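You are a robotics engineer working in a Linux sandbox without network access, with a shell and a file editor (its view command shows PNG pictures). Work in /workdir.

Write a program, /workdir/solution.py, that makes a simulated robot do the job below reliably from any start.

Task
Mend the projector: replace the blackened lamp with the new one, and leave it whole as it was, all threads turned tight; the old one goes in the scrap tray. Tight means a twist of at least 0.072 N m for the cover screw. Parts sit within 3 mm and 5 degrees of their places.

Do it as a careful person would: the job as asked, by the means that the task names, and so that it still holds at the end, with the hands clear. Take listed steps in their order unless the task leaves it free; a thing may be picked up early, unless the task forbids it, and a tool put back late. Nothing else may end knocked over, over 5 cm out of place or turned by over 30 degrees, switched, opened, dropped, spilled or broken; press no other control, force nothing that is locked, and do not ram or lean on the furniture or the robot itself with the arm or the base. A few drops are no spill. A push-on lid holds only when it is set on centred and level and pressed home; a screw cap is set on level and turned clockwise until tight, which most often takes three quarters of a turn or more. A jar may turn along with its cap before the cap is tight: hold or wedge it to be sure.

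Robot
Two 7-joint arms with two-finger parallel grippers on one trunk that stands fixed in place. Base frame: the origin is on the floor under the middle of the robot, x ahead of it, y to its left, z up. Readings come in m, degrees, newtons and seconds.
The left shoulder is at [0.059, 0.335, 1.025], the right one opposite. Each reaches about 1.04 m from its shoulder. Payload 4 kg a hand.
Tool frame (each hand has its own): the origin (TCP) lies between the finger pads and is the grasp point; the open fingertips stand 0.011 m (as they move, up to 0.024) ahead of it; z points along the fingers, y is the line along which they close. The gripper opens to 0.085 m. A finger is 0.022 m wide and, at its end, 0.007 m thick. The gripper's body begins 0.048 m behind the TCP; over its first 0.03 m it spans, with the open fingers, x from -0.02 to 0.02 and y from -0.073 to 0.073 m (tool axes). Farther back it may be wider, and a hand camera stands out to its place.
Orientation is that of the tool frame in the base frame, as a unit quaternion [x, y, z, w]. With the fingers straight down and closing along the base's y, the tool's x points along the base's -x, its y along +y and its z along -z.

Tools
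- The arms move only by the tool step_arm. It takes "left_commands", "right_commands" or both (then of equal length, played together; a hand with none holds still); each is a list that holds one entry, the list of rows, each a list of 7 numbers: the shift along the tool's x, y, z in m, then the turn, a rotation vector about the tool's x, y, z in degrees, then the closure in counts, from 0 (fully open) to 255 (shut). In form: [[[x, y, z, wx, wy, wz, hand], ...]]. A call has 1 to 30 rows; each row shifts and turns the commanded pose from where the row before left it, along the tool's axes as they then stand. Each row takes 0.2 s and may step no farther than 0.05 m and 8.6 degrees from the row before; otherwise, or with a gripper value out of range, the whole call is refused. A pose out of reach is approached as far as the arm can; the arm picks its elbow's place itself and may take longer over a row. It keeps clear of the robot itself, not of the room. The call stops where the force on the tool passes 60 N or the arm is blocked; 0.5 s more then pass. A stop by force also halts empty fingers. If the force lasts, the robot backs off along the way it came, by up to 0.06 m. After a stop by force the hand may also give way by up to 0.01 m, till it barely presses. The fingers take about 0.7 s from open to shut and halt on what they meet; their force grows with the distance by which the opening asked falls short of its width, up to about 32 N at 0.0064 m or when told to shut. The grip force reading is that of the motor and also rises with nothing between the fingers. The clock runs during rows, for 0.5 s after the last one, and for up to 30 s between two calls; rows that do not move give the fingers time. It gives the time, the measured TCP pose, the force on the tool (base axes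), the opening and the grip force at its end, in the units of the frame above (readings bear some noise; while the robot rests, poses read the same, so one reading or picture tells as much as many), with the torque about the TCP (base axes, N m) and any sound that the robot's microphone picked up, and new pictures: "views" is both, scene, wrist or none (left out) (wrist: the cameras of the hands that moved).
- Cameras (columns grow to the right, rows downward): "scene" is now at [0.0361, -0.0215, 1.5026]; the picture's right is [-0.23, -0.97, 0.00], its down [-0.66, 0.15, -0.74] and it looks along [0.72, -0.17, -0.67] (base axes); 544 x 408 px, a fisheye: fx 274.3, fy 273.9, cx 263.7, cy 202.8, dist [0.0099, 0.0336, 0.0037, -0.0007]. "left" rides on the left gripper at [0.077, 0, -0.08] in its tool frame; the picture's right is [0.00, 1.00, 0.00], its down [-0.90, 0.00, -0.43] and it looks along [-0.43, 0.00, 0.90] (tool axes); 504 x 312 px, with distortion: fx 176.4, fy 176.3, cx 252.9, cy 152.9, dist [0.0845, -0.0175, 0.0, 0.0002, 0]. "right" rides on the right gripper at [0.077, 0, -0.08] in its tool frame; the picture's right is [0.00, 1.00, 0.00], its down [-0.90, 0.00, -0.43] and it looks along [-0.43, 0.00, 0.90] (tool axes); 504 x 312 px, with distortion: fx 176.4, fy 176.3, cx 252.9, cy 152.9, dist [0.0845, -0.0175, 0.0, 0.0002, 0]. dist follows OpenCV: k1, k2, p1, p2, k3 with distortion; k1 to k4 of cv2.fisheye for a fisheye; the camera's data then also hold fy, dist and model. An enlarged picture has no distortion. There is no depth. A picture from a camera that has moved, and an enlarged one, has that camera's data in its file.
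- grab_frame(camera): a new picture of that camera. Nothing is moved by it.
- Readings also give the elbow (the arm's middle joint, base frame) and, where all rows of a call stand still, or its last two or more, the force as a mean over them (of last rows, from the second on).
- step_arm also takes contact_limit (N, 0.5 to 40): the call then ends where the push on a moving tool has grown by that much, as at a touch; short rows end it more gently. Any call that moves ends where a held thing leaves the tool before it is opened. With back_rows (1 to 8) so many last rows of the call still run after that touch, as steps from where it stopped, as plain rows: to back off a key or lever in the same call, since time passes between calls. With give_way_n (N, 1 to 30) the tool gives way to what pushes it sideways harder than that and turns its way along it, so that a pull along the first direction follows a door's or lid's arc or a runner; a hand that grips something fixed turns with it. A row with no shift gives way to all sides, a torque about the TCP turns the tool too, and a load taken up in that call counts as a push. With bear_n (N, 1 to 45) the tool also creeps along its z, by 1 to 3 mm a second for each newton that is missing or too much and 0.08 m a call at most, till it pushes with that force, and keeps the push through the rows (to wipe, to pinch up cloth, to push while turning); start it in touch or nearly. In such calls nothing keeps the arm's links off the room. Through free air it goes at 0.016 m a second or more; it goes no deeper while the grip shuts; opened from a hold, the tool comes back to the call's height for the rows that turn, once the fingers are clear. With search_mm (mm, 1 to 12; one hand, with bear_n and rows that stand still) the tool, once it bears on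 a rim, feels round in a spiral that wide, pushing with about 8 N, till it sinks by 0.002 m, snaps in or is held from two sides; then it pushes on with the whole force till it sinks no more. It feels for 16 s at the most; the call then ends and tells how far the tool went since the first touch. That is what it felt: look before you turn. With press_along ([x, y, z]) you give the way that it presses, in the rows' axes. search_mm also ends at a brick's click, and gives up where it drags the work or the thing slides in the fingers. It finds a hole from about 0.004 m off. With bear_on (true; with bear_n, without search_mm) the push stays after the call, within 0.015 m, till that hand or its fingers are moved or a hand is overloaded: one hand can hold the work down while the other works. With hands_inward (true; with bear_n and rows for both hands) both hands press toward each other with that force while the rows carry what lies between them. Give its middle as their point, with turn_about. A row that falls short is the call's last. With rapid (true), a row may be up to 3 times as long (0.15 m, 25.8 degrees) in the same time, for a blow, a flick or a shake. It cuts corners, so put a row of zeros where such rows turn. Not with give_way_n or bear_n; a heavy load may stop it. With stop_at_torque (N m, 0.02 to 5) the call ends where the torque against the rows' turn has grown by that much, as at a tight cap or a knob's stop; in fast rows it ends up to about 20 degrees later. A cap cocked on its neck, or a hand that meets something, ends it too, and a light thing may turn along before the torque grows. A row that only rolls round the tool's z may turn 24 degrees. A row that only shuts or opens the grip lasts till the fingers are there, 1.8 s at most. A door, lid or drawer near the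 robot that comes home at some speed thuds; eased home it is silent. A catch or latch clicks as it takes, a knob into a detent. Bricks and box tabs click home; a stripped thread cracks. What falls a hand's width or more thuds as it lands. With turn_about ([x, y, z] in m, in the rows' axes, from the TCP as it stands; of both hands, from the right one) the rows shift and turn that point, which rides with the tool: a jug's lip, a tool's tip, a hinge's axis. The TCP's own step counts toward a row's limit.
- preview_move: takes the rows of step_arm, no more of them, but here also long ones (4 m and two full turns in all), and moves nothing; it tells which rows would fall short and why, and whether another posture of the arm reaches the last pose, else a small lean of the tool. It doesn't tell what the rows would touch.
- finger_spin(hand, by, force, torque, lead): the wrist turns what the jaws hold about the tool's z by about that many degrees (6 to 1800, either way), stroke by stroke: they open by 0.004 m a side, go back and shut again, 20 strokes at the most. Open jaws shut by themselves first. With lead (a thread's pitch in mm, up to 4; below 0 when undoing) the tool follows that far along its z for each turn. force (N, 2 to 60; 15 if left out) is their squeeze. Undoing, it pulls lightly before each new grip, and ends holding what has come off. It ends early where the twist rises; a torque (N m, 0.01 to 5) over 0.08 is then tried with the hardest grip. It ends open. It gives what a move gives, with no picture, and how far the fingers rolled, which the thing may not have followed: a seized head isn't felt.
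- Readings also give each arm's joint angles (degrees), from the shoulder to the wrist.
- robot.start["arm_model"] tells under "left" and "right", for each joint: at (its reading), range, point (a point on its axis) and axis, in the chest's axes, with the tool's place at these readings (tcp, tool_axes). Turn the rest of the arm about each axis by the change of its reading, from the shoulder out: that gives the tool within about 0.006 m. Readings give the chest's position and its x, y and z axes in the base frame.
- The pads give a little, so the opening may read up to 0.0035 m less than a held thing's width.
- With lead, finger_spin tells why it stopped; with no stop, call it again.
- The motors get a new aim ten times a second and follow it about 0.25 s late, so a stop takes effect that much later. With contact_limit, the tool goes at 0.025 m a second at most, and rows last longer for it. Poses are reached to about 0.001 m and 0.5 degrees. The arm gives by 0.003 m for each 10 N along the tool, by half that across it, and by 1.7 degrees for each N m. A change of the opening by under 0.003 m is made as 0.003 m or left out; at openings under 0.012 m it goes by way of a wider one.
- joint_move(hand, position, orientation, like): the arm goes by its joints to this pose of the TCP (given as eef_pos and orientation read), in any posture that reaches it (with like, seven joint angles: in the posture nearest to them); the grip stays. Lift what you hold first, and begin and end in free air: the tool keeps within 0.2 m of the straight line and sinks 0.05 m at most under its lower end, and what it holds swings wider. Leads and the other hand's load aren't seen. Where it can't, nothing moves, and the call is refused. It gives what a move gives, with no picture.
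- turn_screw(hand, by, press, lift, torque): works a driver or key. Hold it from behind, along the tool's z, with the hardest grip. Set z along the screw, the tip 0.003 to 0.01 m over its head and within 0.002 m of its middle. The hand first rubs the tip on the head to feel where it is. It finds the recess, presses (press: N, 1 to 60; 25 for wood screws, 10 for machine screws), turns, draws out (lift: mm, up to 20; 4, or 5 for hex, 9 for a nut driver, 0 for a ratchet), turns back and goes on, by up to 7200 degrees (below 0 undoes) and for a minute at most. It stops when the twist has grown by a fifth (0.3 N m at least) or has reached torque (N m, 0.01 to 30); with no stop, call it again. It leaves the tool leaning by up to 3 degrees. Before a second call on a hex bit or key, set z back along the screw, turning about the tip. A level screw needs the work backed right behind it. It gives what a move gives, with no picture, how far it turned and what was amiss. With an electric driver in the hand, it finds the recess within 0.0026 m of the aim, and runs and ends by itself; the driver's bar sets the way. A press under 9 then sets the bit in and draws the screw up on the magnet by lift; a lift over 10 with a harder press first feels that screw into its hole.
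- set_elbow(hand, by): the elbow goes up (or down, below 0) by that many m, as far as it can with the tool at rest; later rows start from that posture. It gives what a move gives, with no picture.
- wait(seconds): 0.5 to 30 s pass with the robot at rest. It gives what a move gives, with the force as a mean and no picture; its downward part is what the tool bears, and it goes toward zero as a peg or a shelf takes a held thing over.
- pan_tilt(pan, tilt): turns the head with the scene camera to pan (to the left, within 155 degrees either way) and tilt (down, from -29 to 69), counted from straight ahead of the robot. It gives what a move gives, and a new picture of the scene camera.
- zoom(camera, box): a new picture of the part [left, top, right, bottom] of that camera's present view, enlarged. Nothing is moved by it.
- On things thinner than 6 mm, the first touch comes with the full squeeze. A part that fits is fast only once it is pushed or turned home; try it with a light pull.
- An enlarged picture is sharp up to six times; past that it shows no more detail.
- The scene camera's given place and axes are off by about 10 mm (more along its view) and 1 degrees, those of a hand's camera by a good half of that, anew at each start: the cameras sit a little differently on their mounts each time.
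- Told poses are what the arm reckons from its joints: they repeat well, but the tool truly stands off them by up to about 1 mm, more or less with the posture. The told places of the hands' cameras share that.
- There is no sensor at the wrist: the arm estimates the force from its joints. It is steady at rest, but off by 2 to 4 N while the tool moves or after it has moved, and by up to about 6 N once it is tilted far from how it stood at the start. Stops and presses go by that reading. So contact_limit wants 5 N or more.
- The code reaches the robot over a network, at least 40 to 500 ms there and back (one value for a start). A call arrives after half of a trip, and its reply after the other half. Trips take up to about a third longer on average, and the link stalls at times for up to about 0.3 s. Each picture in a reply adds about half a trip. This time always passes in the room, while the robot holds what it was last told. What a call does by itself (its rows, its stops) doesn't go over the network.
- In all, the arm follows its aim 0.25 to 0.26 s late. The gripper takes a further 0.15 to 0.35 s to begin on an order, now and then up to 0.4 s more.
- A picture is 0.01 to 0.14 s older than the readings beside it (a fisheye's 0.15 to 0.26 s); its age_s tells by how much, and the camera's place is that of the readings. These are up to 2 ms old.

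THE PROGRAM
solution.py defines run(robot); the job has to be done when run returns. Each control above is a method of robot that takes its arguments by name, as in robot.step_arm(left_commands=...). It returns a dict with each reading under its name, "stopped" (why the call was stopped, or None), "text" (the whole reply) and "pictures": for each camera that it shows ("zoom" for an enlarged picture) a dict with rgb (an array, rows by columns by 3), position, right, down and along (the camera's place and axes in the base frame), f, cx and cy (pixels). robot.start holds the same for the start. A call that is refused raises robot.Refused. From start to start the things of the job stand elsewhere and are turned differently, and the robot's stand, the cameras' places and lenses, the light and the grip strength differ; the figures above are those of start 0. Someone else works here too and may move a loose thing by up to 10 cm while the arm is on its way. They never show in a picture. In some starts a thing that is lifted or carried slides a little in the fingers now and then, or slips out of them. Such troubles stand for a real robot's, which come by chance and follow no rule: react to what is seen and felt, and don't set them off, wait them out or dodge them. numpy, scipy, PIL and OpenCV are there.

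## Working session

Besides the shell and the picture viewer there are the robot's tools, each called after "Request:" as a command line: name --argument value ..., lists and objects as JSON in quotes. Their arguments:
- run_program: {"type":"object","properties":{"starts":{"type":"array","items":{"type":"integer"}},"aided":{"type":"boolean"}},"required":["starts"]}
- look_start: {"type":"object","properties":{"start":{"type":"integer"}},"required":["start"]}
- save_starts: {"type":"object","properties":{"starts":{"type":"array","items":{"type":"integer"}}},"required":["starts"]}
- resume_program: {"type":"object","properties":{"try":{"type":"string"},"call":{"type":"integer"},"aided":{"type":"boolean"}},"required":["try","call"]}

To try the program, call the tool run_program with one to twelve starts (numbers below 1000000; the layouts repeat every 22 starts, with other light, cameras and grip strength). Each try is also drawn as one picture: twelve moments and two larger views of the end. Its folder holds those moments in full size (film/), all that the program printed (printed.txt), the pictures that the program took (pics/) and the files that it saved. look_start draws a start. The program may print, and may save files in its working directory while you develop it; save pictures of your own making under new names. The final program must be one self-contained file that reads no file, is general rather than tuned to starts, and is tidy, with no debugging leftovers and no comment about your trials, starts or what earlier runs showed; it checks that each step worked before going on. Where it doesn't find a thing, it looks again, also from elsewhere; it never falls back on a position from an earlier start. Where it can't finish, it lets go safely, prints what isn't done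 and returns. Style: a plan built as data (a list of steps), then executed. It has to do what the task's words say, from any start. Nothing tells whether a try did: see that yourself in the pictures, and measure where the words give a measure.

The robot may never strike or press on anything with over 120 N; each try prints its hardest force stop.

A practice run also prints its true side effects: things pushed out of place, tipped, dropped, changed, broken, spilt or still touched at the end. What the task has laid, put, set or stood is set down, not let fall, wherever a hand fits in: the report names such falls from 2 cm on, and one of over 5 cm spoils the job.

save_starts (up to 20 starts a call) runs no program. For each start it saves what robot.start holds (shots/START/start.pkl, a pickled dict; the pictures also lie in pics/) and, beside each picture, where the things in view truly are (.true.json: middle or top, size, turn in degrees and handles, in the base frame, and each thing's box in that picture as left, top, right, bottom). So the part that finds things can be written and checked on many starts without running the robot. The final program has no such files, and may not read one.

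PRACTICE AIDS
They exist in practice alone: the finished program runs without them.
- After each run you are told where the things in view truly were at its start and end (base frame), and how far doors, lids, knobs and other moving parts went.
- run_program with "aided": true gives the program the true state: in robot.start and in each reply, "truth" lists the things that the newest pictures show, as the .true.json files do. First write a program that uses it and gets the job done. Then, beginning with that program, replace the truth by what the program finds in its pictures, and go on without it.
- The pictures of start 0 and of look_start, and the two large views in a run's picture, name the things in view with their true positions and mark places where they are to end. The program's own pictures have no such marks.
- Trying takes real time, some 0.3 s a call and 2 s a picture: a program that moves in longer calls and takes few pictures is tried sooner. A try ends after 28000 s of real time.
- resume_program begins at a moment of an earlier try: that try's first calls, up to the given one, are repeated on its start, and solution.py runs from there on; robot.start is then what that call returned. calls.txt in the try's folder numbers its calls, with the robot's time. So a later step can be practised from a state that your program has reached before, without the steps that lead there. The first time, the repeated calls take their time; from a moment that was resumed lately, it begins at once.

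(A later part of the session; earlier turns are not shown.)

```bash
cd /workdir; cat src/40*
```

```text
# ---------------------------------------------------------------------------------------------------- the bench

FAIR_MATCH, CLEAR_MATCH, SURE_MATCH = 0.45, 0.6, 0.75
HOVER = 0.085  # a grip begins and ends this far over its place
ROOMY = 0.02
WORK_AREA = 0.48  # round the projector; farther out there may be a wall
ROBOT_AREA = 0.4  # round the trunk
ALL_ROUND, HALF_ROUND = range(0, 360, 15), range(-90, 90, 10)
SLANTS = (30, 45, 15)
UPRIGHT_LEANS = (0, 5, -5, 10, -10, 15, -15, 20, -20, 25, -25)
# Where the left hand overlooks the table, mirrored for the right one: heading, tilt, roll, x, y and height.
LOOKOUTS = [(10, 17, 0, 0.53, 0.2, 0.32), (-25, 25, 180, 0.585, 0.09, 0.35), (5, 25, 180, 0.637, 0.385, 0.35)]

Option = namedtuple("Option", "cost arm pose hold", defaults=[None] * 3)


class HeldFast(Trouble):
    """A part does not come away under a light pull."""


def cheapest(options, trouble):
    option = min(options, key=lambda option: option.cost, default=Option(np.inf))
    if option.cost == np.inf:
        raise Trouble(trouble)
    return option


def clearance(boxes, obstacles):
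    """The least gap between two sets of boxes, up to ROOMY."""
    low, high = boxes.min(axis=1)[:, None], boxes.max(axis=1)[:, None]
    apart = np.maximum(low - obstacles.max(axis=1), obstacles.min(axis=1) - high).max(axis=2)
    return min([ROOMY] + [gap_between(boxes[i], obstacles[k]) for i, k in np.argwhere(apart < ROOMY)])


def grasps(part, pose, hold):
    """The poses of a hand that holds the part where it rests, each with a cost."""
    if is_upright(pose):
        headings, leans = yaw_of(pose) + np.array(ALL_ROUND if part.is_round(pose) else (0, 180)), UPRIGHT_LEANS
    else:
        headings, leans = bearing(pose[:3, 2]) + np.array(hold.headings), hold.leans
    floor = min(apply(pose, shape.points)[:, 2].min() for shape in part.shapes) + hold.floor_gap
    for (rank, lean), heading in product(enumerate(leans), headings):
        hand = pointing(heading, lean, 180)
        along = hand[:3, 2]
        tips = apply(pose, hold.height * Z) + PAD_DEPTH * along
        tips += along * max(floor + 0.011 * abs(hand[2, 0]) - tips[2], 0) / along[2]
        yield 0.4 * rank, shifted(hand, tips - fingertips_ahead(hold.width) * along)


class Bench:
    """Keeps track of where the things are, looks for them and carries them about."""

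    def __init__(self, robot):
        self.head, self.arms = Head(robot), [Arm(robot, "left", 1), Arm(robot, "right", -1)]
        self.at_work = None
        self.table = 0.75  # a usual height, till the projector has been seen
        self.bad_spots = []  # where a part was to be set down, but no table was felt
        lamp_stances = [resting(0.004, [0]), resting(0.014, range(0, 360, 20), 90)]
        self.projector = Part("projector", PROJECTOR, [resting(DECK_HEIGHT, ALL_ROUND)])
        self.leaflet = Part("leaflet", LEAFLET, [resting(0.137, ALL_ROUND, -60)])
        self.tray = Part("scrap tray", TRAY, [resting(0, HALF_ROUND)])
        self.driver = Part("screwdriver", DRIVER, [resting(0.0155, ALL_ROUND, 83.5)], BY_HANDLE)
        self.new_lamp = Part("new lamp", [*LAMP_ENDS, lathe(BULB, LIGHT)], lamp_stances, BY_BULB, BY_BASE)
        self.old_lamp = Part("blackened lamp", [*LAMP_ENDS, lathe(BULB, DARK)], lamp_stances, BY_BULB, BY_BASE)
        self.shield = Part("heat shield", SHIELD, [resting(0.004, [0]), resting(0.022, range(0, 360, 20), 90)],
                           BY_SLEEVE)
        self.cover = Part("cover", COVER, [resting(0.009, HALF_ROUND)], BY_SIDES)
        self.fitted = [self.old_lamp, self.shield, self.cover]
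        self.parts = [self.projector, self.leaflet, self.tray, self.driver, self.new_lamp, *self.fitted]

    # Going about.

    def rest(self, arm):
        pose = shifted(pointing(35 * arm.side), (0.49, 0.4 * arm.side, self.table + 0.31))
        if arm.is_tangled():
            arm.untangle(pose)
        arm.travel(pose, self.table + 0.25)

    def make_way(self):
        if self.at_work:
            self.rest(self.at_work)
        self.at_work = None

    def go(self, arm, pose):
        """One arm works at a time: the other one first goes out of its way."""
        if self.at_work is not arm or arm.is_tangled():
            self.make_way()
        self.at_work = arm
        arm.travel(pose, self.table + 0.25)
        arm.raise_elbow()

    def recover(self):
        """After a mishap: open an empty hand and lift it straight up, clear of everything."""
        for arm in self.arms:
            if not arm.held:
                arm.open_to(min(arm.opening + 0.012, FULL_OPENING))
            if arm.pose[2, 3] < self.table + 0.24:
                arm.feel_to(shifted(arm.pose, 0.03 * Z), limit=20)
                arm.move(arm.drawn_in(shifted(arm.pose, (self.table + 0.25 - arm.pose[2, 3]) * Z)))
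            if not arm.held:
                arm.open_to(FULL_OPENING)

    def holder(self, part):
        return next((arm for arm in self.arms if arm.held is part), None)

    def usable_arms(self):
        return [arm for arm in self.arms if arm.held] or self.arms

    def known(self, *but):
        return [part for part in self.parts if part.pose is not None and part not in but]

    def obstacles(self, *but):
        return np.reshape([box for part in self.known(*but) for box in part.boxes(part.pose)], (-1, 8, 3))

    def middle_of_work(self):
        return np.array([0.68, 0, self.table] if self.projector.pose is None
                        else [*self.projector.centre[:2], self.table])

    def effort(self, arm, pose, opening, obstacles, least_gap=0.003, rise=HOVER):
        """What it costs to bring the hand down to the pose: infinity where that is out of reach or too tight."""
        strain = arm.strain(pose) + arm.strain(shifted(pose, rise * Z))
        if strain == np.inf:
            return np.inf
        boxes = apply(pose, [shape.box for shape in HAND + fingers(opening)])
        astray = (abs(boxes[..., 1]) > 0.5) & (level_distance(boxes, self.middle_of_work()) > WORK_AREA + 0.14)
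        if boxes[..., 2].min() < self.table or astray.any() or (arm.side * boxes[..., 1]).min() < -0.26:
            return np.inf
        gap = min(clearance(boxes, obstacles), boxes[:len(HAND), :, 2].min() - self.table - 0.008)
        return strain + 3 * (1 - gap / ROOMY) if gap > least_gap else np.inf

    # Finding things.

    def note(self, part, pose):
        part.pose = pose
        if part is self.projector:
            self.table = pose[2, 3] - DECK_HEIGHT
            for inner in self.fitted:
                inner.pose = pose

    def marks(self, part, close):
        """The shapes by which the part is known, from close by or from afar."""
        if part is not self.projector:
            return part.shapes
        return (DECK if close else PROJECTOR) + (COVER if self.cover in self.fitted else [])

    def what_hides(self, part):
        but = [part, self.tray, *([self.cover] if part is self.projector and self.cover in self.fitted else [])]
        return [(other.shapes, other.pose) for other in self.known(*but)]

    def with_what_hides(self, view, part):
        view.in_the_way += self.what_hides(part)
        view.in_the_way += [(arm.held.shapes, arm.pose @ arm.grip) for arm in self.arms if arm.held]
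        return view

    def viewpoint(self, part, pose, point, away, slants):
        """The easiest hand pose for a clear look at a point of the part, from that far and at one of the slants."""
        obstacles, hiding, options = self.obstacles(), self.what_hides(part), []
        for arm, heading, slant in product(self.usable_arms(), ALL_ROUND, slants):
            eye, hand = point - away * pointing(heading, slant)[:3, 2], pointing(heading, slant + 10, 180)
            hand = shifted(hand, eye - apply(hand, arm.mount[:3, 3]))
            cost = self.effort(arm, hand, FULL_OPENING, obstacles, rise=0) + slants.index(slant)
            if cost < np.inf:
                cost += 2 * distance(arm.pose[:3, 3], eye) + abs(arm.posture(hand).twist - arm.twist) / 180
                options.append(Option(cost + 6 * (1 - part.share_in_sight(pose, eye, hiding)), arm, hand))
        return cheapest(options, f"no hand can look at the {part.name}")

    def examine(self, arm, part, guess, doubt=0.02):
        """Match the part in an enlarged picture of where it is thought to be."""
        middle, radius = apply(guess, part.middle), part.radius
        if part is self.projector:
            middle, radius = apply(guess, 0.04 * Z), 0.06
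        view = self.with_what_hides(arm.look(middle, radius + 0.6 * doubt), part)
        guesses = [turned_about(guess, middle, angle * Z) for angle in ([0] if part.is_round(guess) else [0, -7, 7])]
        if len(part.stances) > 1:
            guesses += part.poses_at([*middle[:2], self.table])
        return locate(view, self.marks(part, True), guesses, doubt, part.slack)

    def verify(self, part, guesses):
        """Take a hand's camera close to each of the guesses, till one of them proves to be the part."""
        found = []
        for guess in guesses:
            if best(found).score > SURE_MATCH:
                break
            try:
                _, arm, pose, _ = self.viewpoint(part, guess, apply(guess, part.middle), part.radius + 0.22, SLANTS)
            except Trouble:
                continue
            self.go(arm, pose)
            found.append(self.examine(arm, part, self.examine(arm, part, guess, 0.045).pose))
        if best(found).score > CLEAR_MATCH:
            self.note(part, best(found).pose)
        return best(found).score > CLEAR_MATCH

    def lookouts(self, arm):
        return [shifted(pointing(heading * arm.side, tilt, roll), (x, y * arm.side, self.table + height))
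                for heading, tilt, roll, x, y, height in LOOKOUTS]

    def overviews(self):
        """Sets of pictures of the table: first from the head, then from the hands, the nearest lookout first."""
        self.make_way()
        yield self.head.overview(self.middle_of_work())
        stops = [(arm, pose) for arm in self.usable_arms() for pose in self.lookouts(arm)]
        for arm, pose in sorted(stops, key=lambda stop: distance(stop[1][:3, 3], self.middle_of_work())):
            self.go(arm, pose)
            yield arm.overview()

    def sight(self, part, views):
        radius = WORK_AREA + (0.3 if self.projector.pose is None else 0)
        views = [self.with_what_hides(view, part) for view in views]
        found = sightings(views, part, self.marks(part, False), self.middle_of_work(), radius)
        return [match for match in found if level_distance(match.pose[:3, 3], 0) > ROBOT_AREA]

    def search(self, part):
        for views in self.overviews():
            if self.verify(part, [match.pose for match in self.sight(part, views)[:3] if match.score > FAIR_MATCH]):
                return
        raise Trouble(f"found no {part.name}")

    def find(self, part):
        """A part that has got lost may have dropped back to where it came from, or into its seat."""
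        if part.pose is None and not self.holder(part):
            likely = [] if part.origin is None else [part.origin] + [self.projector.pose] * (part is not self.driver)
            if not self.verify(part, likely):
                self.search(part)

    def confirm(self, arm, part):
        """Make sure of where the part is: someone may have moved it."""
        match = self.examine(arm, part, part.pose)
        if match.score > CLEAR_MATCH:
            self.note(part, match.pose)
        elif not self.verify(part, [part.pose]):
            self.search(part)

    def approach(self, thing, plan, lookout):
        """Go and look at the thing from the lookout for the planned option; plan anew if it is elsewhere."""
        for _ in range(4):
            option, expected = plan(), thing.pose
            self.go(option.arm, lookout(option))
            self.confirm(option.arm, thing)
            if is_near(expected, thing.pose, 0.012, 10):
                self.go(option.arm, lookout(option))
                return option._replace(pose=thing.pose @ inverse(expected) @ option.pose)
        raise Trouble(f"the {thing.name} is not where it was seen")

    def free_spots(self, part):
        """Places near the projector where the table or the board is bare and has room for the part, best first."""
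        cell, centre = 0.005, self.middle_of_work()
        spots = spots_round(centre, WORK_AREA + 0.07, cell)
        self.make_way()
        self.head.face(centre)
        view = self.head.look(centre, WORK_AREA + 0.1)
        away = {thing: level_distance(spots, thing.centre) - thing.radius for thing in self.known(self.leaflet)}
        room = cell * np.max([bare_room(view, spots, (away[thing] > 0) & (away[thing] < 0.05))
                              for thing in (self.projector, self.tray, self.driver) if thing in away], axis=0)
        apart = np.min([gaps for thing, gaps in away.items() if thing is not part]
                       + [level_distance(spots, bad) - 0.03 for bad in self.bad_spots], axis=0)
        arms = [arm for arm in self.usable_arms() if arm.held or level_distance(arm.shoulder, part.centre) < 0.87]
        handy = np.any([abs(level_distance(spots, arm.shoulder) - 0.56) < 0.14 for arm in arms], axis=0)
        needed, out = 0.06 if part is self.cover else 0.045, level_distance(spots, centre)
        merit = np.minimum(room, needed + 0.03) + 0.5 * np.minimum(apart, 0.14) - 0.1 * out
        merit[~handy | (out > WORK_AREA) | (np.minimum(room, apart) < needed)] = -np.inf
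        found = []
        while len(found) < 12 and merit.max() > -np.inf:
            found.append(spots.reshape(-1, 3)[merit.argmax()])
            merit[level_distance(spots, found[-1]) < 0.05] = -np.inf
        return found

    # Carrying things.  A place is a pose of the part, relative to an anchor, or in the base frame without one.

    def choose_place(self, arm, part, hold, grip, anchor, places):
        base = np.eye(4) if anchor is None else anchor.pose
        obstacles = self.obstacles(part, self.tray, *(self.fitted if anchor is self.projector else []))
        options = [Option(self.effort(arm, base @ place @ inverse(grip), hold.opening, obstacles, hold.least_gap)
                          + rank / len(places), arm, base @ place) for rank, place in enumerate(places)]
        return min(options, key=lambda option: option.cost, default=Option(np.inf))

    def choose_grasp(self, part, pose, anchor, places):
        """The easiest way to take the part from the pose to one of the places.  Other holds are a last resort."""
        obstacles = self.obstacles(part)
        options = [Option(10 * rank + cost + self.effort(arm, hand, hold.opening, obstacles, hold.least_gap),
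                          arm, hand, hold)
                   for rank, hold in enumerate(part.holds[:1] if is_upright(pose) else part.holds)
                   for cost, hand in grasps(part, pose, hold) for arm in self.arms]
        chosen, tried = Option(np.inf), 0
        for cost, arm, hand, hold in sorted(options, key=lambda option: option.cost):
            if cost >= chosen.cost or tried > 20:
                break
            cost += self.choose_place(arm, part, hold, inverse(hand) @ pose, anchor, places).cost
            tried += cost < np.inf
            if cost < chosen.cost:
                chosen = Option(cost, arm, hand, hold)
        return chosen

    def can_carry(self, part, anchor, places):
        arm = self.holder(part)
        if arm:
            return self.choose_place(arm, part, arm.hold, arm.grip, anchor, places).cost < np.inf
        return self.choose_grasp(part, part.pose, anchor, places).cost < np.inf

    def take(self, part, anchor, places):
        """Pick the part up, with a grip that suits one of the places, and return the arm."""
        def plan():
            return cheapest([self.choose_grasp(part, part.pose, anchor, places or [part.pose])],
                            f"no hand can take the {part.name} to its place")

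        if self.holder(part):
            return self.holder(part)
        self.find(part)
        _, arm, grasp, hold = self.approach(self.projector if part in self.fitted else part, plan,
                                            lambda option: shifted(option.pose, HOVER * Z))
        arm.open_to(hold.opening)
        arm.move(shifted(grasp, 0.05 * Z))
        if arm.feel_to(shifted(grasp, 0.004 * Z)) and not arm.is_at(grasp, 0.008, 2):
            raise Trouble(f"something is in the way of the fingers at the {part.name}")
        arm.settle(grasp)
        arm.open_to(0)
        if not -0.005 < arm.opening - hold.width < 0.004:
            raise Trouble(f"the fingers did not get the {part.name}")
        grip = inverse(arm.pose) @ part.pose
        if arm.feel_to(shifted(arm.pose, 0.025 * Z), 0.003, 14 if part is self.cover else 30):
            arm.feel_to(grasp)
            raise HeldFast(f"the {part.name} is still held fast")
        arm.held, arm.hold, arm.grip, part.origin, part.pose = part, hold, grip, part.pose, None
        self.fitted = [inner for inner in self.fitted if inner is not part]
        arm.move(shifted(grasp, HOVER * Z))
        return arm

    def put(self, arm, anchor, places):
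        """Set the held part down on the best of the places, let go and look whether it is there."""
        part = arm.held

        def plan():
            return cheapest([self.choose_place(arm, part, arm.hold, arm.grip, anchor, places)],
                            f"no place for the {part.name}")

        def hand_at(place, lift):
            return shifted(place @ inverse(arm.grip), lift * Z)

        def beside(option):
            hand = hand_at(option.pose, HOVER + 0.01)
            return arm.drawn_in(shifted(hand, -1.2 * arm.hold.width * unit(hand[:3, 0] * [1, 1, 0])))

        arm.check_grip()
        if anchor is None:
            place = plan().pose
            self.go(arm, hand_at(place, HOVER))
        else:
            place = self.approach(anchor, plan, beside).pose
        arm.move(hand_at(place, HOVER))
        arm.check_grip()
        arm.move(hand_at(place, HOVER))
        touched = arm.feel_to(hand_at(place, 0.022))
        if not touched:
            arm.settle(hand_at(place, 0.018))
        pressing = arm.pressing(10)
        touched = touched or arm.touch_down(0.033)
        if anchor is self.projector:
            self.push_home(arm, hand_at(place, 0), pressing)
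        elif not touched or arm.pose[2, 3] - hand_at(place, 0)[2, 3] > 0.012:
            self.bad_spots.append(place[:3, 3])
            raise Trouble(f"the {part.name} does not rest on the table")
        self.let_go(arm)
        if anchor is self.projector:
            self.check_seat(arm, part)
        else:
            self.confirm(arm, part)

    def let_go(self, arm):
        part, hand = arm.held, arm.pose
        part.pose, arm.held = hand @ arm.grip, None
        if is_upright(part.pose):
            part.pose = turned_about(part.pose, part.pose[:3, 3], swing_between(part.pose[:3, 2], Z))
        arm.open_to(arm.hold.width + 0.016)
        arm.feel_to(shifted(hand, 0.04 * Z))
        arm.move(arm.drawn_in(shifted(hand, HOVER * Z)))
        arm.open_to(FULL_OPENING)

    def push_home(self, arm, home, pressing):
        """Feel the held part into its seat, if it stands on the rim, and press it down."""
        if 0.0025 < arm.pose[2, 3] - home[2, 3] < 0.018:
            arm.play(arm.still() * 3, search_mm=4, **pressing)
        else:
            arm.play(arm.still() * 4, **pressing)
        if arm.pose[2, 3] - home[2, 3] > 0.0025:
            arm.check_grip()
            if (arm.pose @ arm.grip - self.projector.pose)[2, 3] > 0.0025:
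                raise Trouble(f"the {arm.held.name} does not go into its seat")

    def check_seat(self, arm, part):
        """Look whether the part stands in its seat, and not higher up."""
        others = self.fitted
        self.fitted = others + [part]
        self.confirm(arm, self.projector)
        view = self.with_what_hides(arm.look(part.centre, part.radius + 0.012), part)
        match = best(fit([view], part.shapes, shifted(part.pose, lift * Z), freedom((0.5, 0.5, 1), (0, 0, 0)))
                     for lift in (0, 0.006, 0.013))
        if match.score < FAIR_MATCH or match.pose[2, 3] - part.pose[2, 3] > 0.004:
            self.fitted, part.pose = others, None if match.score < FAIR_MATCH else match.pose
            raise Trouble(f"the {part.name} is not in its seat")

    def carry(self, part, anchor, places):
        self.put(self.take(part, anchor, places), anchor, places)
```

```bash
cd /workdir; cat src/50* src/60*
```

```text
# ---------------------------------------------------------------------------------------------------- the job

LOOSEN, TIGHTEN = 1, -1  # the way a screw turns, seen from above
BIT_OFFSET = -11.5  # from a screw's slots to the heading of a hand whose driver fits them
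LEADS = (10, 22, 10, 34, 10)  # round by round, the driver is set on this far short of the slots and turned into them
ENOUGH_TURN = 24  # with the driver: this frees a tight screw, and takes a snug one well past the twist asked for
STROKE, RISE_PER_STROKE, THREAD_LENGTH = 270, 0.000525, 0.0028  # with the fingers
RUB = [(reach * np.cos(at), 0.6 * reach * np.sin(at))
       for reach, at in zip(np.interp(range(26), (0, 16, 21, 24), (0.5, 2.2, 2.2, 0)), 0.9 * np.arange(26))]
EVERY_WAY = range(0, 360, 30)

# A swing of the hand round a screw: the headings that are open to it, the one it starts at, and its angle.
Swing = namedtuple("Swing", "merit room start angle")


class Screw:
    def __init__(self, post):
        self.hole = np.array([*np.multiply(post, MM), COVER_TOP])  # in the projector's frame
        self.slots = None  # their bearing in that frame, when last seen
        self.driven = 0  # how far the driver has turned it since the fingers last did
        self.seated = None  # how far its head is felt over the cover when it is screwed in


class Job(Bench):
    def __init__(self, robot):
        super().__init__(robot)
        self.screws = [Screw(post) for post in POSTS]
        self.driver_home = None

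    def hole_of(self, screw):
        return apply(self.projector.pose, screw.hole)

    # The steps of the plan.

    def get_ready(self):
        self.withdraw()
        for arm in self.arms:
            elsewhere = self.lookouts(arm)
            while not arm.calibrate():
                if not elsewhere:
                    raise Trouble(f"the {arm.name} camera does not show its fingers clearly")
                self.go(arm, elsewhere.pop(0))

    def survey(self):
        self.mind_the_leaflet()
        self.search(self.projector)
        self.make_way()
        self.head.calibrate(self.marks(self.projector, False), self.projector.pose)
        self.mind_the_leaflet()
        for part in (self.tray, self.driver, self.new_lamp):
            self.search(part)

    def stand_ready(self, name):
        """See to it that the part stands upright, where a hand can take it to its seat."""
        part = getattr(self, name)
        for _ in range(4):
            self.find(part)
            upright = is_upright(part.origin if self.holder(part) else part.pose)
            if upright and self.can_carry(part, self.projector, self.seats(part)):
                return
            self.move_to_free_spot(part)
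        raise Trouble(f"the {part.name} cannot be stood up within reach")

    def drive_screws(self, way):
        """Turn both screws with the driver, till their slots are seen to have gone round far enough."""
        leads = list(LEADS)
        while True:
            self.put_driver_back()
            to_do = [screw for screw in self.screws if not self.is_driven(screw, way)]
            if not to_do:
                return
            if not leads:
                raise Trouble("the driver does not turn the screws")
            arm, lead = self.take_driver(), leads.pop(0)
            for screw in to_do:
                self.drive(arm, screw, way, lead)

    def undo_screw(self, number):
        height = 0
        for _ in range(4):
            strokes = max(round((THREAD_LENGTH - height) / RISE_PER_STROKE), 0) + 2
            height, kept_hold = self.spin(self.screws[number], LOOSEN, [STROKE] * strokes)
            if kept_hold and height > 0.85 * THREAD_LENGTH:
                return
        raise Trouble("the screw does not come up")

    def lift_cover(self):
        try:
            self.set_aside("cover")
        except HeldFast:
            self.recover()
            for screw in self.screws:
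                self.spin(screw, LOOSEN, [STROKE] * 4)
            raise

    def set_aside(self, name):
        part = getattr(self, name)
        self.find(part)
        if self.holder(part) or level_distance(part.centre, self.projector.pose[:3, 3]) < 0.05:
            yaws = yaw_of(self.projector.pose) + np.array([0, 30, -30, 60, -60])
            self.carry(part, None, part.places(self.free_spots(part), part.stances[0], yaws))

    def scrap_old_lamp(self):
        lamp, spots = self.old_lamp, [0 * X, 0.025 * X, -0.025 * X]
        self.find(lamp)
        if not self.is_in_tray(lamp):
            standing = is_upright(lamp.origin if self.holder(lamp) else lamp.pose)
            self.carry(lamp, self.tray, lamp.places(spots, lamp.stances[0 if standing else 1], ALL_ROUND))
        if not self.is_in_tray(lamp):
            raise Trouble("the blackened lamp is not in the tray")

    def fit_part(self, name):
        part = getattr(self, name)
        if part not in self.fitted:
            self.stand_ready(name)
            self.carry(part, self.projector, self.seats(part))

    def run_screw_in(self, number):
        """Spin the screw in, till it is down and the fingers slip on it."""
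        screw = self.screws[number]
        for strokes in (7, 3, 3, 3):
            if self.spin(screw, TIGHTEN, [STROKE] * strokes)[0] < 0.0008:
                before = self.slots_of(screw)
                kept_hold = self.spin(screw, TIGHTEN, [225])[1]
                if kept_hold and abs(wrapped(self.slots_of(screw) - before, 90)) < 12:
                    return
        raise Trouble("the screw does not go down")

    def withdraw(self):
        for arm in self.arms:
            self.rest(arm)
        self.at_work = None

    def put_away(self):
        self.put_driver_back()
        for arm in self.arms:
            if arm.held:
                self.move_to_free_spot(arm.held)

    def empty_hands(self):
        """The last resort: lower what is held to where it came from, or else straight down, and let go."""
        for arm in self.arms:
            if arm.held and arm.touch_down(arm.pose[2, 3] - self.table):
                self.let_go(arm)

    # The loose parts.

    def mind_the_leaflet(self):
        """Note where the leaflet stands, if there is one: it is in the way, and it has pictures of the parts."""
        self.leaflet.pose = None
        match = best(self.sight(self.leaflet, next(self.overviews())))
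        if match.score > SURE_MATCH:
            self.leaflet.pose = match.pose

    def seats(self, part):
        return [turn(yaw * Z) for yaw in ([0] if part is self.cover else ALL_ROUND)]

    def is_in_tray(self, part):
        return part.pose is not None and all(abs(apply(inverse(self.tray.pose), part.centre)) < (0.06, 0.04, 0.04))

    def move_to_free_spot(self, part):
        """Stand the part on a free spot; if no grip allows that, lay it there so that the next grip will."""
        spots, standing, lying = self.free_spots(part), part.stances[0], part.stances[-1]
        places = part.places(spots, standing, EVERY_WAY)
        if not self.can_carry(part, None, places):
            onward = [(self.choose_grasp(part, place, None, part.places([spot], standing, EVERY_WAY)).cost, place)
                      for spot in spots[:8] for place in part.places([spot], lying, EVERY_WAY)]
            for most in (2, 4, 8):
                places = [place for cost, place in onward if cost < most]
                if self.can_carry(part, None, places):
                    break
        self.carry(part, None, places)

    def take_driver(self):
        """Pick up the screwdriver; first move the new lamp away, if it stands too close for the fingers."""
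        self.find(self.driver)
        self.find(self.new_lamp)
        if level_distance(self.new_lamp.centre, apply(self.driver.pose, BY_HANDLE.height * Z)) < 0.08:
            self.move_to_free_spot(self.new_lamp)
        arm = self.take(self.driver, None, [])
        if self.driver_home is None:
            self.driver_home = self.driver.origin
        return arm

    def put_driver_back(self):
        """Lay it where it was found; if it has swung in the fingers, one end may have to touch down first."""
        home = self.driver_home
        if home is not None:
            handle, across = apply(home, BY_HANDLE.height * Z), unit(np.cross(home[:3, 2], Z))
            self.carry(self.driver, None, [turned_about(home, handle, tilt * across) for tilt in (0, 6, -6, 12, 18)])
            self.driver_home = None

    # The screws.

    def slots_of(self, screw):
        """Look straight down into the screw's head, and return the bearing of its slots."""
        def plan():
            return self.viewpoint(self.projector, self.projector.pose, self.hole_of(screw), 0.155, (0,))

        arm = self.approach(self.projector, plan, lambda option: option.pose).arm
        head = self.projector.pose @ frame(screw.hole + HEAD_HEIGHT * Z)
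        match = locate(arm.look(head[:3, 3], 0.01), CROSS, [head @ turn(angle * Z) for angle in range(0, 90, 6)],
                       0.002, lambda pose: freedom((1, 1, 0), (0, 0, 4)))
        if match.score < 0.3:
            raise Trouble("the slots of the screw cannot be made out")
        return yaw_of(inverse(head) @ match.pose)

    def is_driven(self, screw, way):
        if way * screw.driven < ENOUGH_TURN:
            before, screw.slots = screw.slots, self.slots_of(screw)
            if before is not None:
                screw.driven += way * (wrapped(way * (screw.slots - before) - 30, 90) + 30)
        return way * screw.driven >= ENOUGH_TURN

    def spin(self, screw, way, strokes):
        """Turn the screw with the fingertips.  Returns its height over its seat, and whether they kept hold of it."""
        def plan():
            hole, options = self.hole_of(screw), []
            for arm, tilt in product(self.arms, np.arange(0, 12, 0.5)):
                hand = pointing(arm.bearing_to(hole), tilt, 180)
                hand = shifted(hand, hole - fingertips_ahead(0) * hand[:3, 2])
                options.append(Option(arm.strain(hand) + arm.strain(shifted(hand, 0.012 * Z)) + 5 * tilt, arm, hand))
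            return cheapest(options, "no hand reaches the screw")

        def feel(pose):
            """The height at which the shut fingertips touch something near the pose."""
            arm.open_to(0)
            arm.move(shifted(pose, 0.013 * Z))
            if not arm.touch_down(0.018):
                raise Trouble("the cover is not where it was seen")
            touched = arm.pose[2, 3]
            arm.move(shifted(pose, 0.013 * Z))
            return touched

        _, arm, hand, _ = self.approach(self.projector, plan, lambda at: at.arm.drawn_in(shifted(at.pose, 0.035 * Z)))
        top = feel(shifted(hand, 0.021 * unit(apply(self.projector.pose, COVER_TOP * Z) - self.hole_of(screw))))
        arm.move(shifted(hand, 0.013 * Z))
        if screw.seated is None:
            screw.seated = feel(hand) - top
        screw.slots, screw.driven = None, 0
        over_cover = 0.0009 - 0.005 * np.hypot(*hand[:2, 2])
        grasp = shifted(hand, (top + over_cover - hand[2, 3]) * Z) @ turn(way * STROKE / 2 * Z)
        arm.open_to(0.017)
        arm.roll_to(grasp, way)
        arm.feel_to(shifted(grasp, MM * Z), 0.002)
        arm.settle(grasp)
        for angle in strokes:
            arm.open_to(0)
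            if arm.opening > 0.003:
                arm.roll_to(grasp @ turn(-way * angle * Z), -way)
            kept_hold = arm.opening > 0.003
            arm.open_to(0.017)
            arm.roll_to(grasp, way)
            if not kept_hold:
                break
        arm.move(shifted(grasp, 0.012 * Z))
        arm.roll_to(hand, -way)
        height = feel(hand) - top - screw.seated
        arm.move(arm.drawn_in(shifted(hand, 0.035 * Z)))
        arm.open_to(FULL_OPENING)
        return height, kept_hold

    def driver_over(self, arm, screw, heading, lift):
        """The pose of a hand with that heading whose driver stands upright, that far over the screw."""
        hand = pointing(heading, 68)
        hand = turn(swing_between(hand[:3, :3] @ arm.grip[:3, 2], Z)) @ hand
        return shifted(hand, self.hole_of(screw) + (HEAD_HEIGHT + lift) * Z - apply(hand, arm.grip[:3, 3]))

    def swing_rooms(self, arm, screw):
        """The unbroken runs of headings through which the hand can swing round the screw."""
        obstacles, runs = self.obstacles(), [[]]
        for heading in arm.bearing_to(self.hole_of(screw)) + np.arange(-120, 121, 3):
            hand = self.driver_over(arm, screw, heading, 0)
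            on_own_side = arm.side * apply(hand, -WRIST_TO_TCP * Z)[1] > -0.1
            boxes = apply(hand, [shape.box for shape in HAND])
            if on_own_side and 0.265 < arm.posture(hand).reach < 0.72 and clearance(boxes, obstacles) > 0.002:
                runs[-1].append(heading)
            else:
                runs.append([])
        return [np.array(run) for run in runs if len(run) > 10]

    def swings(self, arm, screw, way, lead):
        """The swings that take the driver into the slots and on, best first.

        Long ones are best, and those on the arm's outside.  Where the hand lines up with the arm, the wrist flips.
        """
        radial, swings = arm.bearing_to(self.hole_of(screw)), []
        aligned = radial + wrapped(yaw_of(self.projector.pose) + screw.slots + BIT_OFFSET - radial, 90)
        for run, fits in product(self.swing_rooms(arm, screw), aligned + np.array([-90, 0, 90])):
            rooms = (0, run[run < radial - 8]), (0, run[run > radial + 8]), (1, run)
            for flips, room in (pair for pair in rooms if len(pair[1])):
                start, end = np.clip([fits - way * lead, fits + way * min(45, 65 - lead)], *room[[0, -1]])
                if way * (fits - start) > -3 and way * (end - fits) > 8:
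                    awkward = abs((start + end) / 2 - radial + 45 * arm.side)
                    merit = way * (end - fits) + min(way * (fits - start), 10) - 0.1 * awkward - 20 * flips
                    swings.append(Swing(merit, room, start, end - start))
        if not swings:
            raise Trouble("there is no room to swing the driver round the screw")
        return sorted(swings, key=lambda swing: -swing.merit)

    def drive(self, arm, screw, way, lead):
        """Set the upright driver on the screw, rub its tip into the recess, and swing the hand round it."""
        def short_of_cover(_):
            hand = pointing(handy, 35)
            eye = apply(self.projector.pose, COVER_TOP * Z) - 0.2 * pointing(handy, 35)[:3, 2]
            return shifted(hand, eye - apply(hand, arm.mount[:3, 3]))

        def round_to(heading, step):
            return arc(arm.pose, self.hole_of(screw), wrapped(heading - bearing(arm.pose[:3, 2])), step)

        arm.check_grip()
        first = self.swings(arm, screw, way, lead)[0]
        handy = min(first.room, key=lambda heading: abs(heading - first.start) / 2000
                    + abs(arm.posture(self.driver_over(arm, screw, heading, 0)).reach - 0.52))
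        self.approach(self.projector, lambda: Option(0, arm, arm.pose), short_of_cover)
        arm.move(self.driver_over(arm, screw, handy, 0.025))
        for _, room, start, angle in self.swings(arm, screw, way, lead):
            path = round_to(start, 20) + arc(self.driver_over(arm, screw, start, 0), self.hole_of(screw), angle, 15)
            if room[0] - 5 < handy < room[-1] + 5 and arm.can_follow(path):
                break
        else:
            raise Trouble("the arm cannot swing the driver round the screw")
        arm.play(arm.rows(round_to(start, 6)))
        try:
            arm.check_grip()
            arm.move(self.driver_over(arm, screw, start, 0.008))
            arm.settle(self.driver_over(arm, screw, start, 0.004))
            pressing = arm.pressing(6)
            arm.touch_down(0.01, 5)
            rub = [shifted(arm.pose, MM * apply(turn(start * Z), (*offset, 0))) for offset in RUB]
            tip = apply(arm.pose, arm.grip[:3, 3])
            arm.play(arm.still() * 2 + arm.rows(rub), **pressing)
            arm.play(arm.rows(arc(arm.pose, tip, angle, 2.5)), **pressing)
            arm.play(arm.rows(arc(arm.pose, tip, -way * 5, 2.5)))
        finally:
            arm.feel_to(shifted(arm.pose, 0.012 * Z), 0.002, 30)
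            arm.move(shifted(arm.pose, 0.02 * Z))
            arm.play(arm.rows(round_to(handy, 6)))


# ---------------------------------------------------------------------------------------------------- the plan

Step = namedtuple("Step", "task action arguments")
ATTEMPTS = 4

PLAN = [
    Step("set up the hand cameras", Job.get_ready, ()),
    Step("find the projector, the scrap tray, the screwdriver and the new lamp", Job.survey, ()),
    Step("stand the new lamp within reach", Job.stand_ready, ("new_lamp",)),
    Step("break the cover screws loose", Job.drive_screws, (LOOSEN,)),
    Step("undo the first screw", Job.undo_screw, (0,)),
    Step("undo the second screw", Job.undo_screw, (1,)),
    Step("take the cover off", Job.lift_cover, ()),
    Step("take the heat shield off", Job.set_aside, ("shield",)),
    Step("put the blackened lamp in the scrap tray", Job.scrap_old_lamp, ()),
    Step("fit the new lamp", Job.fit_part, ("new_lamp",)),
    Step("put the heat shield back", Job.fit_part, ("shield",)),
    Step("put the cover back", Job.fit_part, ("cover",)),
    Step("run the first screw in", Job.run_screw_in, (0,)),
    Step("run the second screw in", Job.run_screw_in, (1,)),
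    Step("tighten the cover screws", Job.drive_screws, (TIGHTEN,)),
    Step("take the hands clear", Job.withdraw, ()),
]

RETREAT = [
    Step("lift the hands", Job.recover, ()),
    Step("put away what is held", Job.put_away, ()),
    Step("empty the hands", Job.empty_hands, ()),
    Step("take the hands clear", Job.withdraw, ()),
]


def perform(job, step, refused):
    """Carry the step out, beginning it anew after a mishap, and tell whether it got done."""
    trouble = None
    for _ in range(ATTEMPTS):
        try:
            if trouble:
                job.recover()
            step.action(job, *step.arguments)
            return True
        except (Trouble, refused) as mishap:
            trouble = mishap
    print(f"Could not {step.task}: {trouble}.")
    return False


def run(robot):
    job = Job(robot)
    for number, step in enumerate(PLAN):
        if not perform(job, step, robot.Refused):
            for measure in RETREAT:
                perform(job, measure, robot.Refused)
            print("Not done: " + "; ".join(left.task for left in PLAN[number:-1]) + ".")
            return
    print("The projector is mended.")
```

```bash
cd /workdir; cat dev/hooks.py; cat dev/x6.py; cat dev/kin.py; cat lg.sh; cat resume.sh; cat dev/ed.py
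```

```text
# ======== DEV HOOKS
import builtins, time, os, traceback
from PIL import Image
np.set_printoptions(precision=4,suppress=True,linewidth=200)
T0=time.time(); STATE={'t':0,'truth':{},'n':0,'calls':0,'last':{}}
def log(*a):
    with open('log.txt','a') as f: builtins.print('%5.0f c%d'%(STATE['t'],STATE['calls']),*a,file=f)
def print(*a): builtins.print(*a); log(*a)
class Proxy:
    def __init__(s,r): s.r=r; s.start=r.start; s.Refused=r.Refused
    def __getattr__(s,n):
        f=getattr(s.r,n)
        def g(**k):
            r=f(**k); STATE['calls']+=1; STATE['t']=r.get('t',STATE['t'])
            if 't' in r and 'left_eef_pos' in r: STATE['last']=r
            if r.get('truth'):
                STATE['truth']={}
                for t in r['truth']:
                    if 'centre' in t: STATE['truth'].setdefault(t['name'],[]).append(t)
            if n=='step_arm':
                h='left' if 'left_commands' in k else 'right'
                ex=' | '.join(l for l in r['text'].split('\n') if not l.startswith(('left_','right_','t:','chest','head','right joints','left joints','stopped')))
                o={a:b for a,b in k.items() if 'commands' not in a and a!='press_along'}
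                if VERBOSE or STATE.get('more',0)>0 or r['stopped'] or ex.strip() or 'bear_n' in k:
                    log('   ',h,len(k[h+'_commands'][0]),o,r[h+'_eef_pos'],'F',r[h+'_contact_force'],'T',r[h+'_ft_torque'][2],'w',r[h+'_gripper_width'],'g',r[h+'_grip_force'],'j',[round(a) for a in r[h+'_joint angles']],(r['stopped'] or '')[:70],ex[:200])
            if n=='step_arm': STATE['more']=2 if 'bear_n' in k and len(k[h+'_commands'][0])>10 else STATE.get('more',0)-1
            if n=='joint_move': log('    JOINT_MOVE',r[k['hand']+'_joint angles'])
            if n=='set_elbow': log('    ELBOW',STATE['j'][k['hand']],r[k['hand']+'_joint angles'],r['stopped'])
            if 'left_joint angles' in r: STATE['j']={h:r[h+'_joint angles'] for h in('left','right')}
            if n=='preview_move': log('    preview',r['text'][:120])
            if n=='zoom': STATE['pic']=r['pictures']['zoom']
            return r
        return g
VERBOSE=False
TN={'projector':('projector',(-.0595,0,.0028)),'new lamp':('lamp',(0,0,.0285)),'blackened lamp':('blackened lamp',(0,0,.0285)),'scrap tray':('scrap tray',(0,0,.0125)),'screwdriver':('stubby screwdriver',(-.0028,0,.0477)),'heat shield':('heat shield',(0,0,.033)),'cover':('lamp cover',(0,0,.0358))}
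def versus(part,pose):
    if pose is None or part.name not in TN: return ''
    n,c=TN[part.name]; t=STATE['truth'].get(n)
    if not t: return 'no truth'
    t=t[0]; return 'err %s yaw %.1f/%s tilt %.1f/%s'%(((apply(pose,c)-t['centre'])*1000).round(1),wrapped(yaw_of(pose)),t['yaw'],angle_between(pose[:3,2],Z),t['tilt'])
def keep(view,shapes,pose,tag):
    im=view.raw.copy(); STATE['n']+=1
    if pose is not None:
        for t,_,px,n in outline(view,shapes,pose,5):
            for u in px:
                if abs(u)<3000: cv2.circle(im,(int(round(u.real)),int(round(u.imag))),0,(0,255,0),-1)
    n='v%03d_%s'%(STATE['n'],tag.replace(' ','')); Image.fromarray(im).save(n+'.jpg',quality=90)
    import pickle; pickle.dump(dict(pic=view.pic,hand=view.hand,camera=view.camera,pose=pose,truth=STATE['truth']),open(n+'.pkl','wb')); return n[:4]
_vi=View.__init__
def vi(s,p,h,m): _vi(s,p,h,m); s.raw=p['rgb']; s.pic=p; STATE['view']=s
View.__init__=vi
_loc=locate
def locate(view,shapes,*a):
    m=_loc(view,shapes,*a); STATE['loc']=(view,shapes,m); return m
_fit=fit
def fit(views,*a,**k):
    m=_fit(views,*a,**k); STATE.setdefault('fits',[]).append(m.score); return m
def wrap(cls,name,after=None,before=None):
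    f=getattr(cls,name)
    def g(s,*a,**k):
        if before: before(s,*a)
        r=f(s,*a,**k)
        if after: after(s,r,*a)
        return r
    setattr(cls,name,g)
def a_ex(s,m,arm,part,guess,*a):
    v,sh,_=STATE['loc']; log('  examine',arm.name,part.name,keep(v,sh,m.pose,part.name),'score %.2f'%m.score,m.pose[:3,3],'d %.2f'%distance(v.eye,m.pose[:3,3]),versus(part,m.pose))
wrap(Bench,'examine',a_ex)
def b_cg(arm): STATE['grip']=arm.grip; STATE['fits']=[]
def a_cg(arm,r):
    v=STATE['view']; D=inverse(STATE['grip'])@arm.grip; p=arm.held
    log('  grip',p.name,keep(v,p.shapes,v.hand@arm.grip,'grip'),'sc %.2f'%max(STATE['fits']),'moved',((arm.grip-STATE['grip'])[:3,3]*1000).round(1),'turn',turn_of(arm.grip@inverse(STATE['grip'])).round(1),'w',arm.opening,'new',versus(p,v.hand@arm.grip))
wrap(Arm,'check_grip',a_cg,b_cg)
wrap(Head,'calibrate',lambda s,r,sh,p:log('  head',keep(STATE['view'],[],None,'head'),(s.mount[:3,3]*1000).round(1),turn_of(s.mount).round(2),'%.2f'%STATE['fits'][-1]))
wrap(Bench,'check_seat',lambda s,r,arm,part:log('  seat',part.name,keep(STATE['view'],part.shapes,part.pose,'seat'),np.round(STATE['fits'][-3:],2),versus(part,part.pose)))
wrap(Job,'swings',lambda s,r,arm,screw,way,lead:log('  swings',arm.name,s.screws.index(screw),'radial %.0f'%arm.bearing_to(s.hole_of(screw)),[np.round([w.room[0],w.room[-1],w.start,w.angle]).tolist() for w in r[:2]],'w',arm.opening,'tilt %.0f'%angle_between(s.driver_over(arm,screw,0,0)[:3,2],-Z)))
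wrap(Arm,'calibrate',lambda s,r:log('  mount',s.name,((inverse(CAMERA_MOUNT)@s.mount)[:3,3]*1000).round(1),turn_of(inverse(CAMERA_MOUNT)@s.mount).round(2),'%.2f'%STATE['fits'][-1]))
_si=sightings
def sightings(views,part,*a):
    t=time.time(); r=_si(views,part,*a); log('  sightings',part.name,'%.1fs'%(time.time()-t),keep(views[-1],part.shapes,r[0].pose if r else None,'wide'),[(round(m.score,2),apply(m.pose,part.middle).round(3).tolist()) for m in r[:3]],versus(part,r[0].pose) if r else ''); return r
def hand(arm,p): return '%s %s tilt %.0f posture %s'%(arm.name,p[:3,3],angle_between(p[:3,2],-Z),np.round(arm.posture(p),3))
_ap=Bench.approach
def ap(s,thing,plan,look):
    def p():
        o=plan(); log('  plan',thing.name,'cost %.1f'%o.cost,hand(o.arm,o.pose if not o.arm.held else o.pose@inverse(o.arm.grip))); return o
    return _ap(s,thing,p,look)
Bench.approach=ap
wrap(Bench,'take',lambda s,arm,part,*a:log('  taken',part.name,'w',arm.opening,'g',STATE['last'][arm.name+'_grip_force'],'j',STATE['last'][arm.name+'_joint angles']))
wrap(Bench,'free_spots',lambda s,r,part:log('  spots',keep(STATE['view'],[],None,'spots'),[p[:2].round(2).tolist() for p in r]))
wrap(Bench,'push_home',lambda s,r,arm,home,p:log('  home',((arm.pose-home)[:3,3]*1000).round(1)),lambda s,arm,home,p:log('  touched',((arm.pose-home)[:3,3]*1000).round(1),hand(arm,home)))
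def tscrew(job,screw):
    h=job.hole_of(screw); return [(t['yaw'],t['tilt'],t['foot_top_z'][1],((np.array(t['centre'])-h)[:2]*1000).round(1).tolist()) for t in STATE['truth'].get('cover screw',[]) if distance(t['centre'][:2],h[:2])<.02]
def a_sl(s,r,screw):
    v,sh,m=STATE['loc']; log('  slots',s.screws.index(screw),keep(v,sh,m.pose,'slots'),'score %.2f'%m.score,'bearing %.1f'%((r+yaw_of(s.projector.pose))%90),'off',((m.pose[:2,3]-s.hole_of(screw)[:2])*1000).round(1),'true',[t[0]%90 for t in tscrew(s,screw)],tscrew(s,screw))
wrap(Job,'slots_of',a_sl)
wrap(Job,'spin',lambda s,r,screw,way,st:log('  spin',s.screws.index(screw),way,len(st),'height %.1f hold %s seated %.1f'%(r[0]*1000,r[1],screw.seated*1000)))
import pickle,base64,zlib
PARTS=['projector','leaflet','tray','driver','new_lamp','old_lamp','shield','cover']
class Pk(pickle.Pickler):
    def persistent_id(s,o):
        j=STATE['job']
        if o is j.arms[0].robot: return 'robot'
        for n in PARTS:
            if o is getattr(j,n): return n
        for i,a in enumerate(j.arms):
            if o is a: return 'arm%d'%i
def snapshot(job,name):
    import io
    d=dict(job={k:v for k,v in vars(job).items() if k not in PARTS+['arms','parts','screws','head']},head=job.head.mount,screws=[vars(s) for s in job.screws],
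      arms=[{k:({a:b for a,b in v.items() if a!='rgb'} if k=='lens' else v) for k,v in vars(a).items()} for a in job.arms],
      parts={n:{k:v for k,v in vars(getattr(job,n)).items() if k in('pose','origin','lost_at')} for n in PARTS},calls=STATE['calls'])
    f=io.BytesIO(); Pk(f).dump(d); open('snap_%s_c%d.pkl'%(name,STATE['calls']),'wb').write(f.getvalue())
def restore(job,blob):
    import io
    class U(pickle.Unpickler):
        def persistent_load(s,n): return job.arms[0].robot if n=='robot' else job.arms[int(n[3])] if n.startswith('arm') else getattr(job,n)
    d=U(io.BytesIO(blob)).load(); vars(job).update(d['job']); job.head.mount=d['head']
    for s,v in zip(job.screws,d['screws']): vars(s).update(v)
    for a,v in zip(job.arms,d['arms']): vars(a).update(v)
    for n,v in d['parts'].items(): vars(getattr(job,n)).update(v)
    STATE['calls']=d['calls']
RESUME=None; EXPERIMENT=None
_ji=Job.__init__
def ji(s,robot):
    if RESUME:
        r=robot.pan_tilt(pan=0,tilt=45); r['pictures'].update(left=None,right=None); robot.start=r
    _ji(s,robot); STATE['job']=s
    if RESUME:
        restore(s,zlib.decompress(base64.b64decode(RESUME))); STATE['calls']+=1
        for a in s.arms: a.read(r)
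Job.__init__=ji
_run=run
def run(robot):
    global PLAN
    def mk(i,st):
        def act(job,*a):
            log('STEP',i,st.task,'real %.0f'%(time.time()-T0)); snapshot(job,'%02d'%i)
            try: getattr(job,st.action.__name__)(*a)
            except (Trouble,robot.Refused) as e: log('TROUBLE',e,[f.name for f in traceback.extract_tb(e.__traceback__) if f.name!='g'][1:]); snapshot(job,'trouble'); raise
        return st._replace(action=act)
    PLAN=[mk(i,s) for i,s in enumerate(PLAN) if KEEP(i)]
    try:
        _run(Proxy(robot))
        if EXPERIMENT: EXPERIMENT(STATE['job'])
    except Exception: log(traceback.format_exc()); raise
    log('END real %.0f'%(time.time()-T0))
KEEP=lambda i:True

_over=Job.driver_over; ERR=np.zeros(3)
def over(s,arm,screw,heading,lift): return shifted(_over(s,arm,screw,heading,lift),apply(turn(heading*Z),ERR))
Job.driver_over=over
def truth_screw(job,arm,screw):
    for cam in (arm.name,'scene'):
        arm.robot.grab_frame(camera=cam); r=tscrew(job,screw)
        if r: return r[0][0]
def EXPERIMENT(job):
    global ERR,RUB
    rub=RUB
    for s in job.screws: s.slots=job.slots_of(s)
    job.head.face(job.hole_of(s)); arm=job.take_driver()
    for k,(e,r) in enumerate([((0,0),0),((0,0),1),((1.5,0),1),((-1.5,0),1),((1.5,0),0),((-1.5,0),0),((0,1),1),((0,-1),1),((0,1),0),((0,-1),0)]):
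        screw=job.screws[k%2]; way=LOOSEN if k%4<2 else TIGHTEN
        ERR=MM*np.array([*e,0]); RUB=rub if r else [(0,0)]
        try:
            a=truth_screw(job,arm,screw)
            if a is not None: screw.slots=a-yaw_of(job.projector.pose)
            job.drive(arm,screw,way,10); b=truth_screw(job,arm,screw)
            if b is not None: screw.slots=b-yaw_of(job.projector.pose)
            log('TRIAL',e,r,way,a,b,'turned',None if None in(a,b) else way*wrapped(b-a))
        except Trouble as t:
            log('TRIAL',e,r,'TROUBLE',t); job.recover(); arm=job.take_driver()
    job.put_driver_back()
def skew(v):
    return np.array([[0,-v[2],v[1]],[v[2],0,-v[0]],[-v[1],v[0],0.]])
class Kin:
    def __init__(s,start,h):
        m=start['arm_model'][h]; s.at=np.array(m['at']); s.lo,s.hi=np.array(m['range']).T
        C=np.array(start['chest axes']).T; c=np.array(start['chest position'])
        s.pt=np.array(m['point'])@C.T+c; s.ax=np.array(m['axis'])@C.T; s.ax/=np.linalg.norm(s.ax,axis=1)[:,None]
        s.tcp=C@m['tcp']+c; s.R0=Rot.from_matrix(C@np.array(m['tool_axes']).T).as_matrix()
        s.K=[skew(a) for a in s.ax]
    def fk(s,q):
        q=np.atleast_2d(q); a=np.radians(q-s.at); n=len(q)
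        R=np.tile(np.eye(3),(n,1,1)); t=np.zeros((n,3)); P=[];A=[]
        for i in range(7):
            P.append(R@s.pt[i]+t); A.append(R@s.ax[i])
            Ri=np.eye(3)+np.sin(a[:,i,None,None])*s.K[i]+(1-np.cos(a[:,i,None,None]))*(s.K[i]@s.K[i])
            R=R@Ri; t=P[-1]-R@s.pt[i]
        return R@s.tcp+t,R@s.R0,np.stack(P,1),np.stack(A,1)
    def ik(s,p,R,q,it=60):
        q=np.atleast_2d(q).astype(float).copy()
        for _ in range(it):
            pp,RR,P,A=s.fk(q)
            e=np.c_[p-pp,0.3*Rot.from_matrix(R@RR.transpose(0,2,1)).as_rotvec()]
            J=np.concatenate([np.cross(A,pp[:,None]-P),0.3*A],2).transpose(0,2,1)
            dq=np.degrees((J.transpose(0,2,1)@np.linalg.solve(J@J.transpose(0,2,1)+1e-3*np.eye(6),e[...,None]))[...,0])
            dq*=np.minimum(1,20/(np.abs(dq).max(1,keepdims=True)+1e-9))
            q=np.clip(q+dq,s.lo+3,s.hi-3)
        return q,np.linalg.norm(e,axis=1)
#!/bin/bash
# lg.sh RUN START FROMPATTERN [grep -v pattern] [head]
sed -n "/$3/,\$p" /workdir/runs/$1_start$2/log.txt | grep -Ev "${4:-sightings}" | sed -E 's/ stopped in row ([0-9]+) \((left|right) hand\): the force on the tool.*/ TOUCH \1/; s/  +/ /g' | cut -c1-${W:-190} | head -${5:-60}
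#!/bin/bash
# resume.sh SNAPFILE 'extra python' : dev build that restores the snapshot
cd /workdir; b=$(python3 -c "import zlib,base64,sys;print(base64.b64encode(zlib.compress(open('$1','rb').read())).decode())")
n=$(basename $1 | sed -E 's/snap_0?([0-9]+)_.*/\1/'); case $n in snap*) n=99;; esac
./build.sh dev "RESUME='$b'\nKEEP=lambda i:i>=$n\n$2"
def sub(f,a,b,n=1):
    f='/workdir/src/'+f; s=open(f).read(); assert s.count(a)>=1,(f,a); assert n==0 or s.count(a)==1,('many',f,a); open(f,'w').write(s.replace(a,b))
def between(f,a,b,new):
    f='/workdir/src/'+f; s=open(f).read(); i=s.index(a); k=len(s) if b is None else s.index(b,i+1); open(f,'w').write(s[:i]+new+s[k:])
H,P,V,A,B,J,L='00_head.py 10_parts.py 20_vision.py 30_arm.py 40_bench.py 50_job.py 60_plan.py'.split()
```

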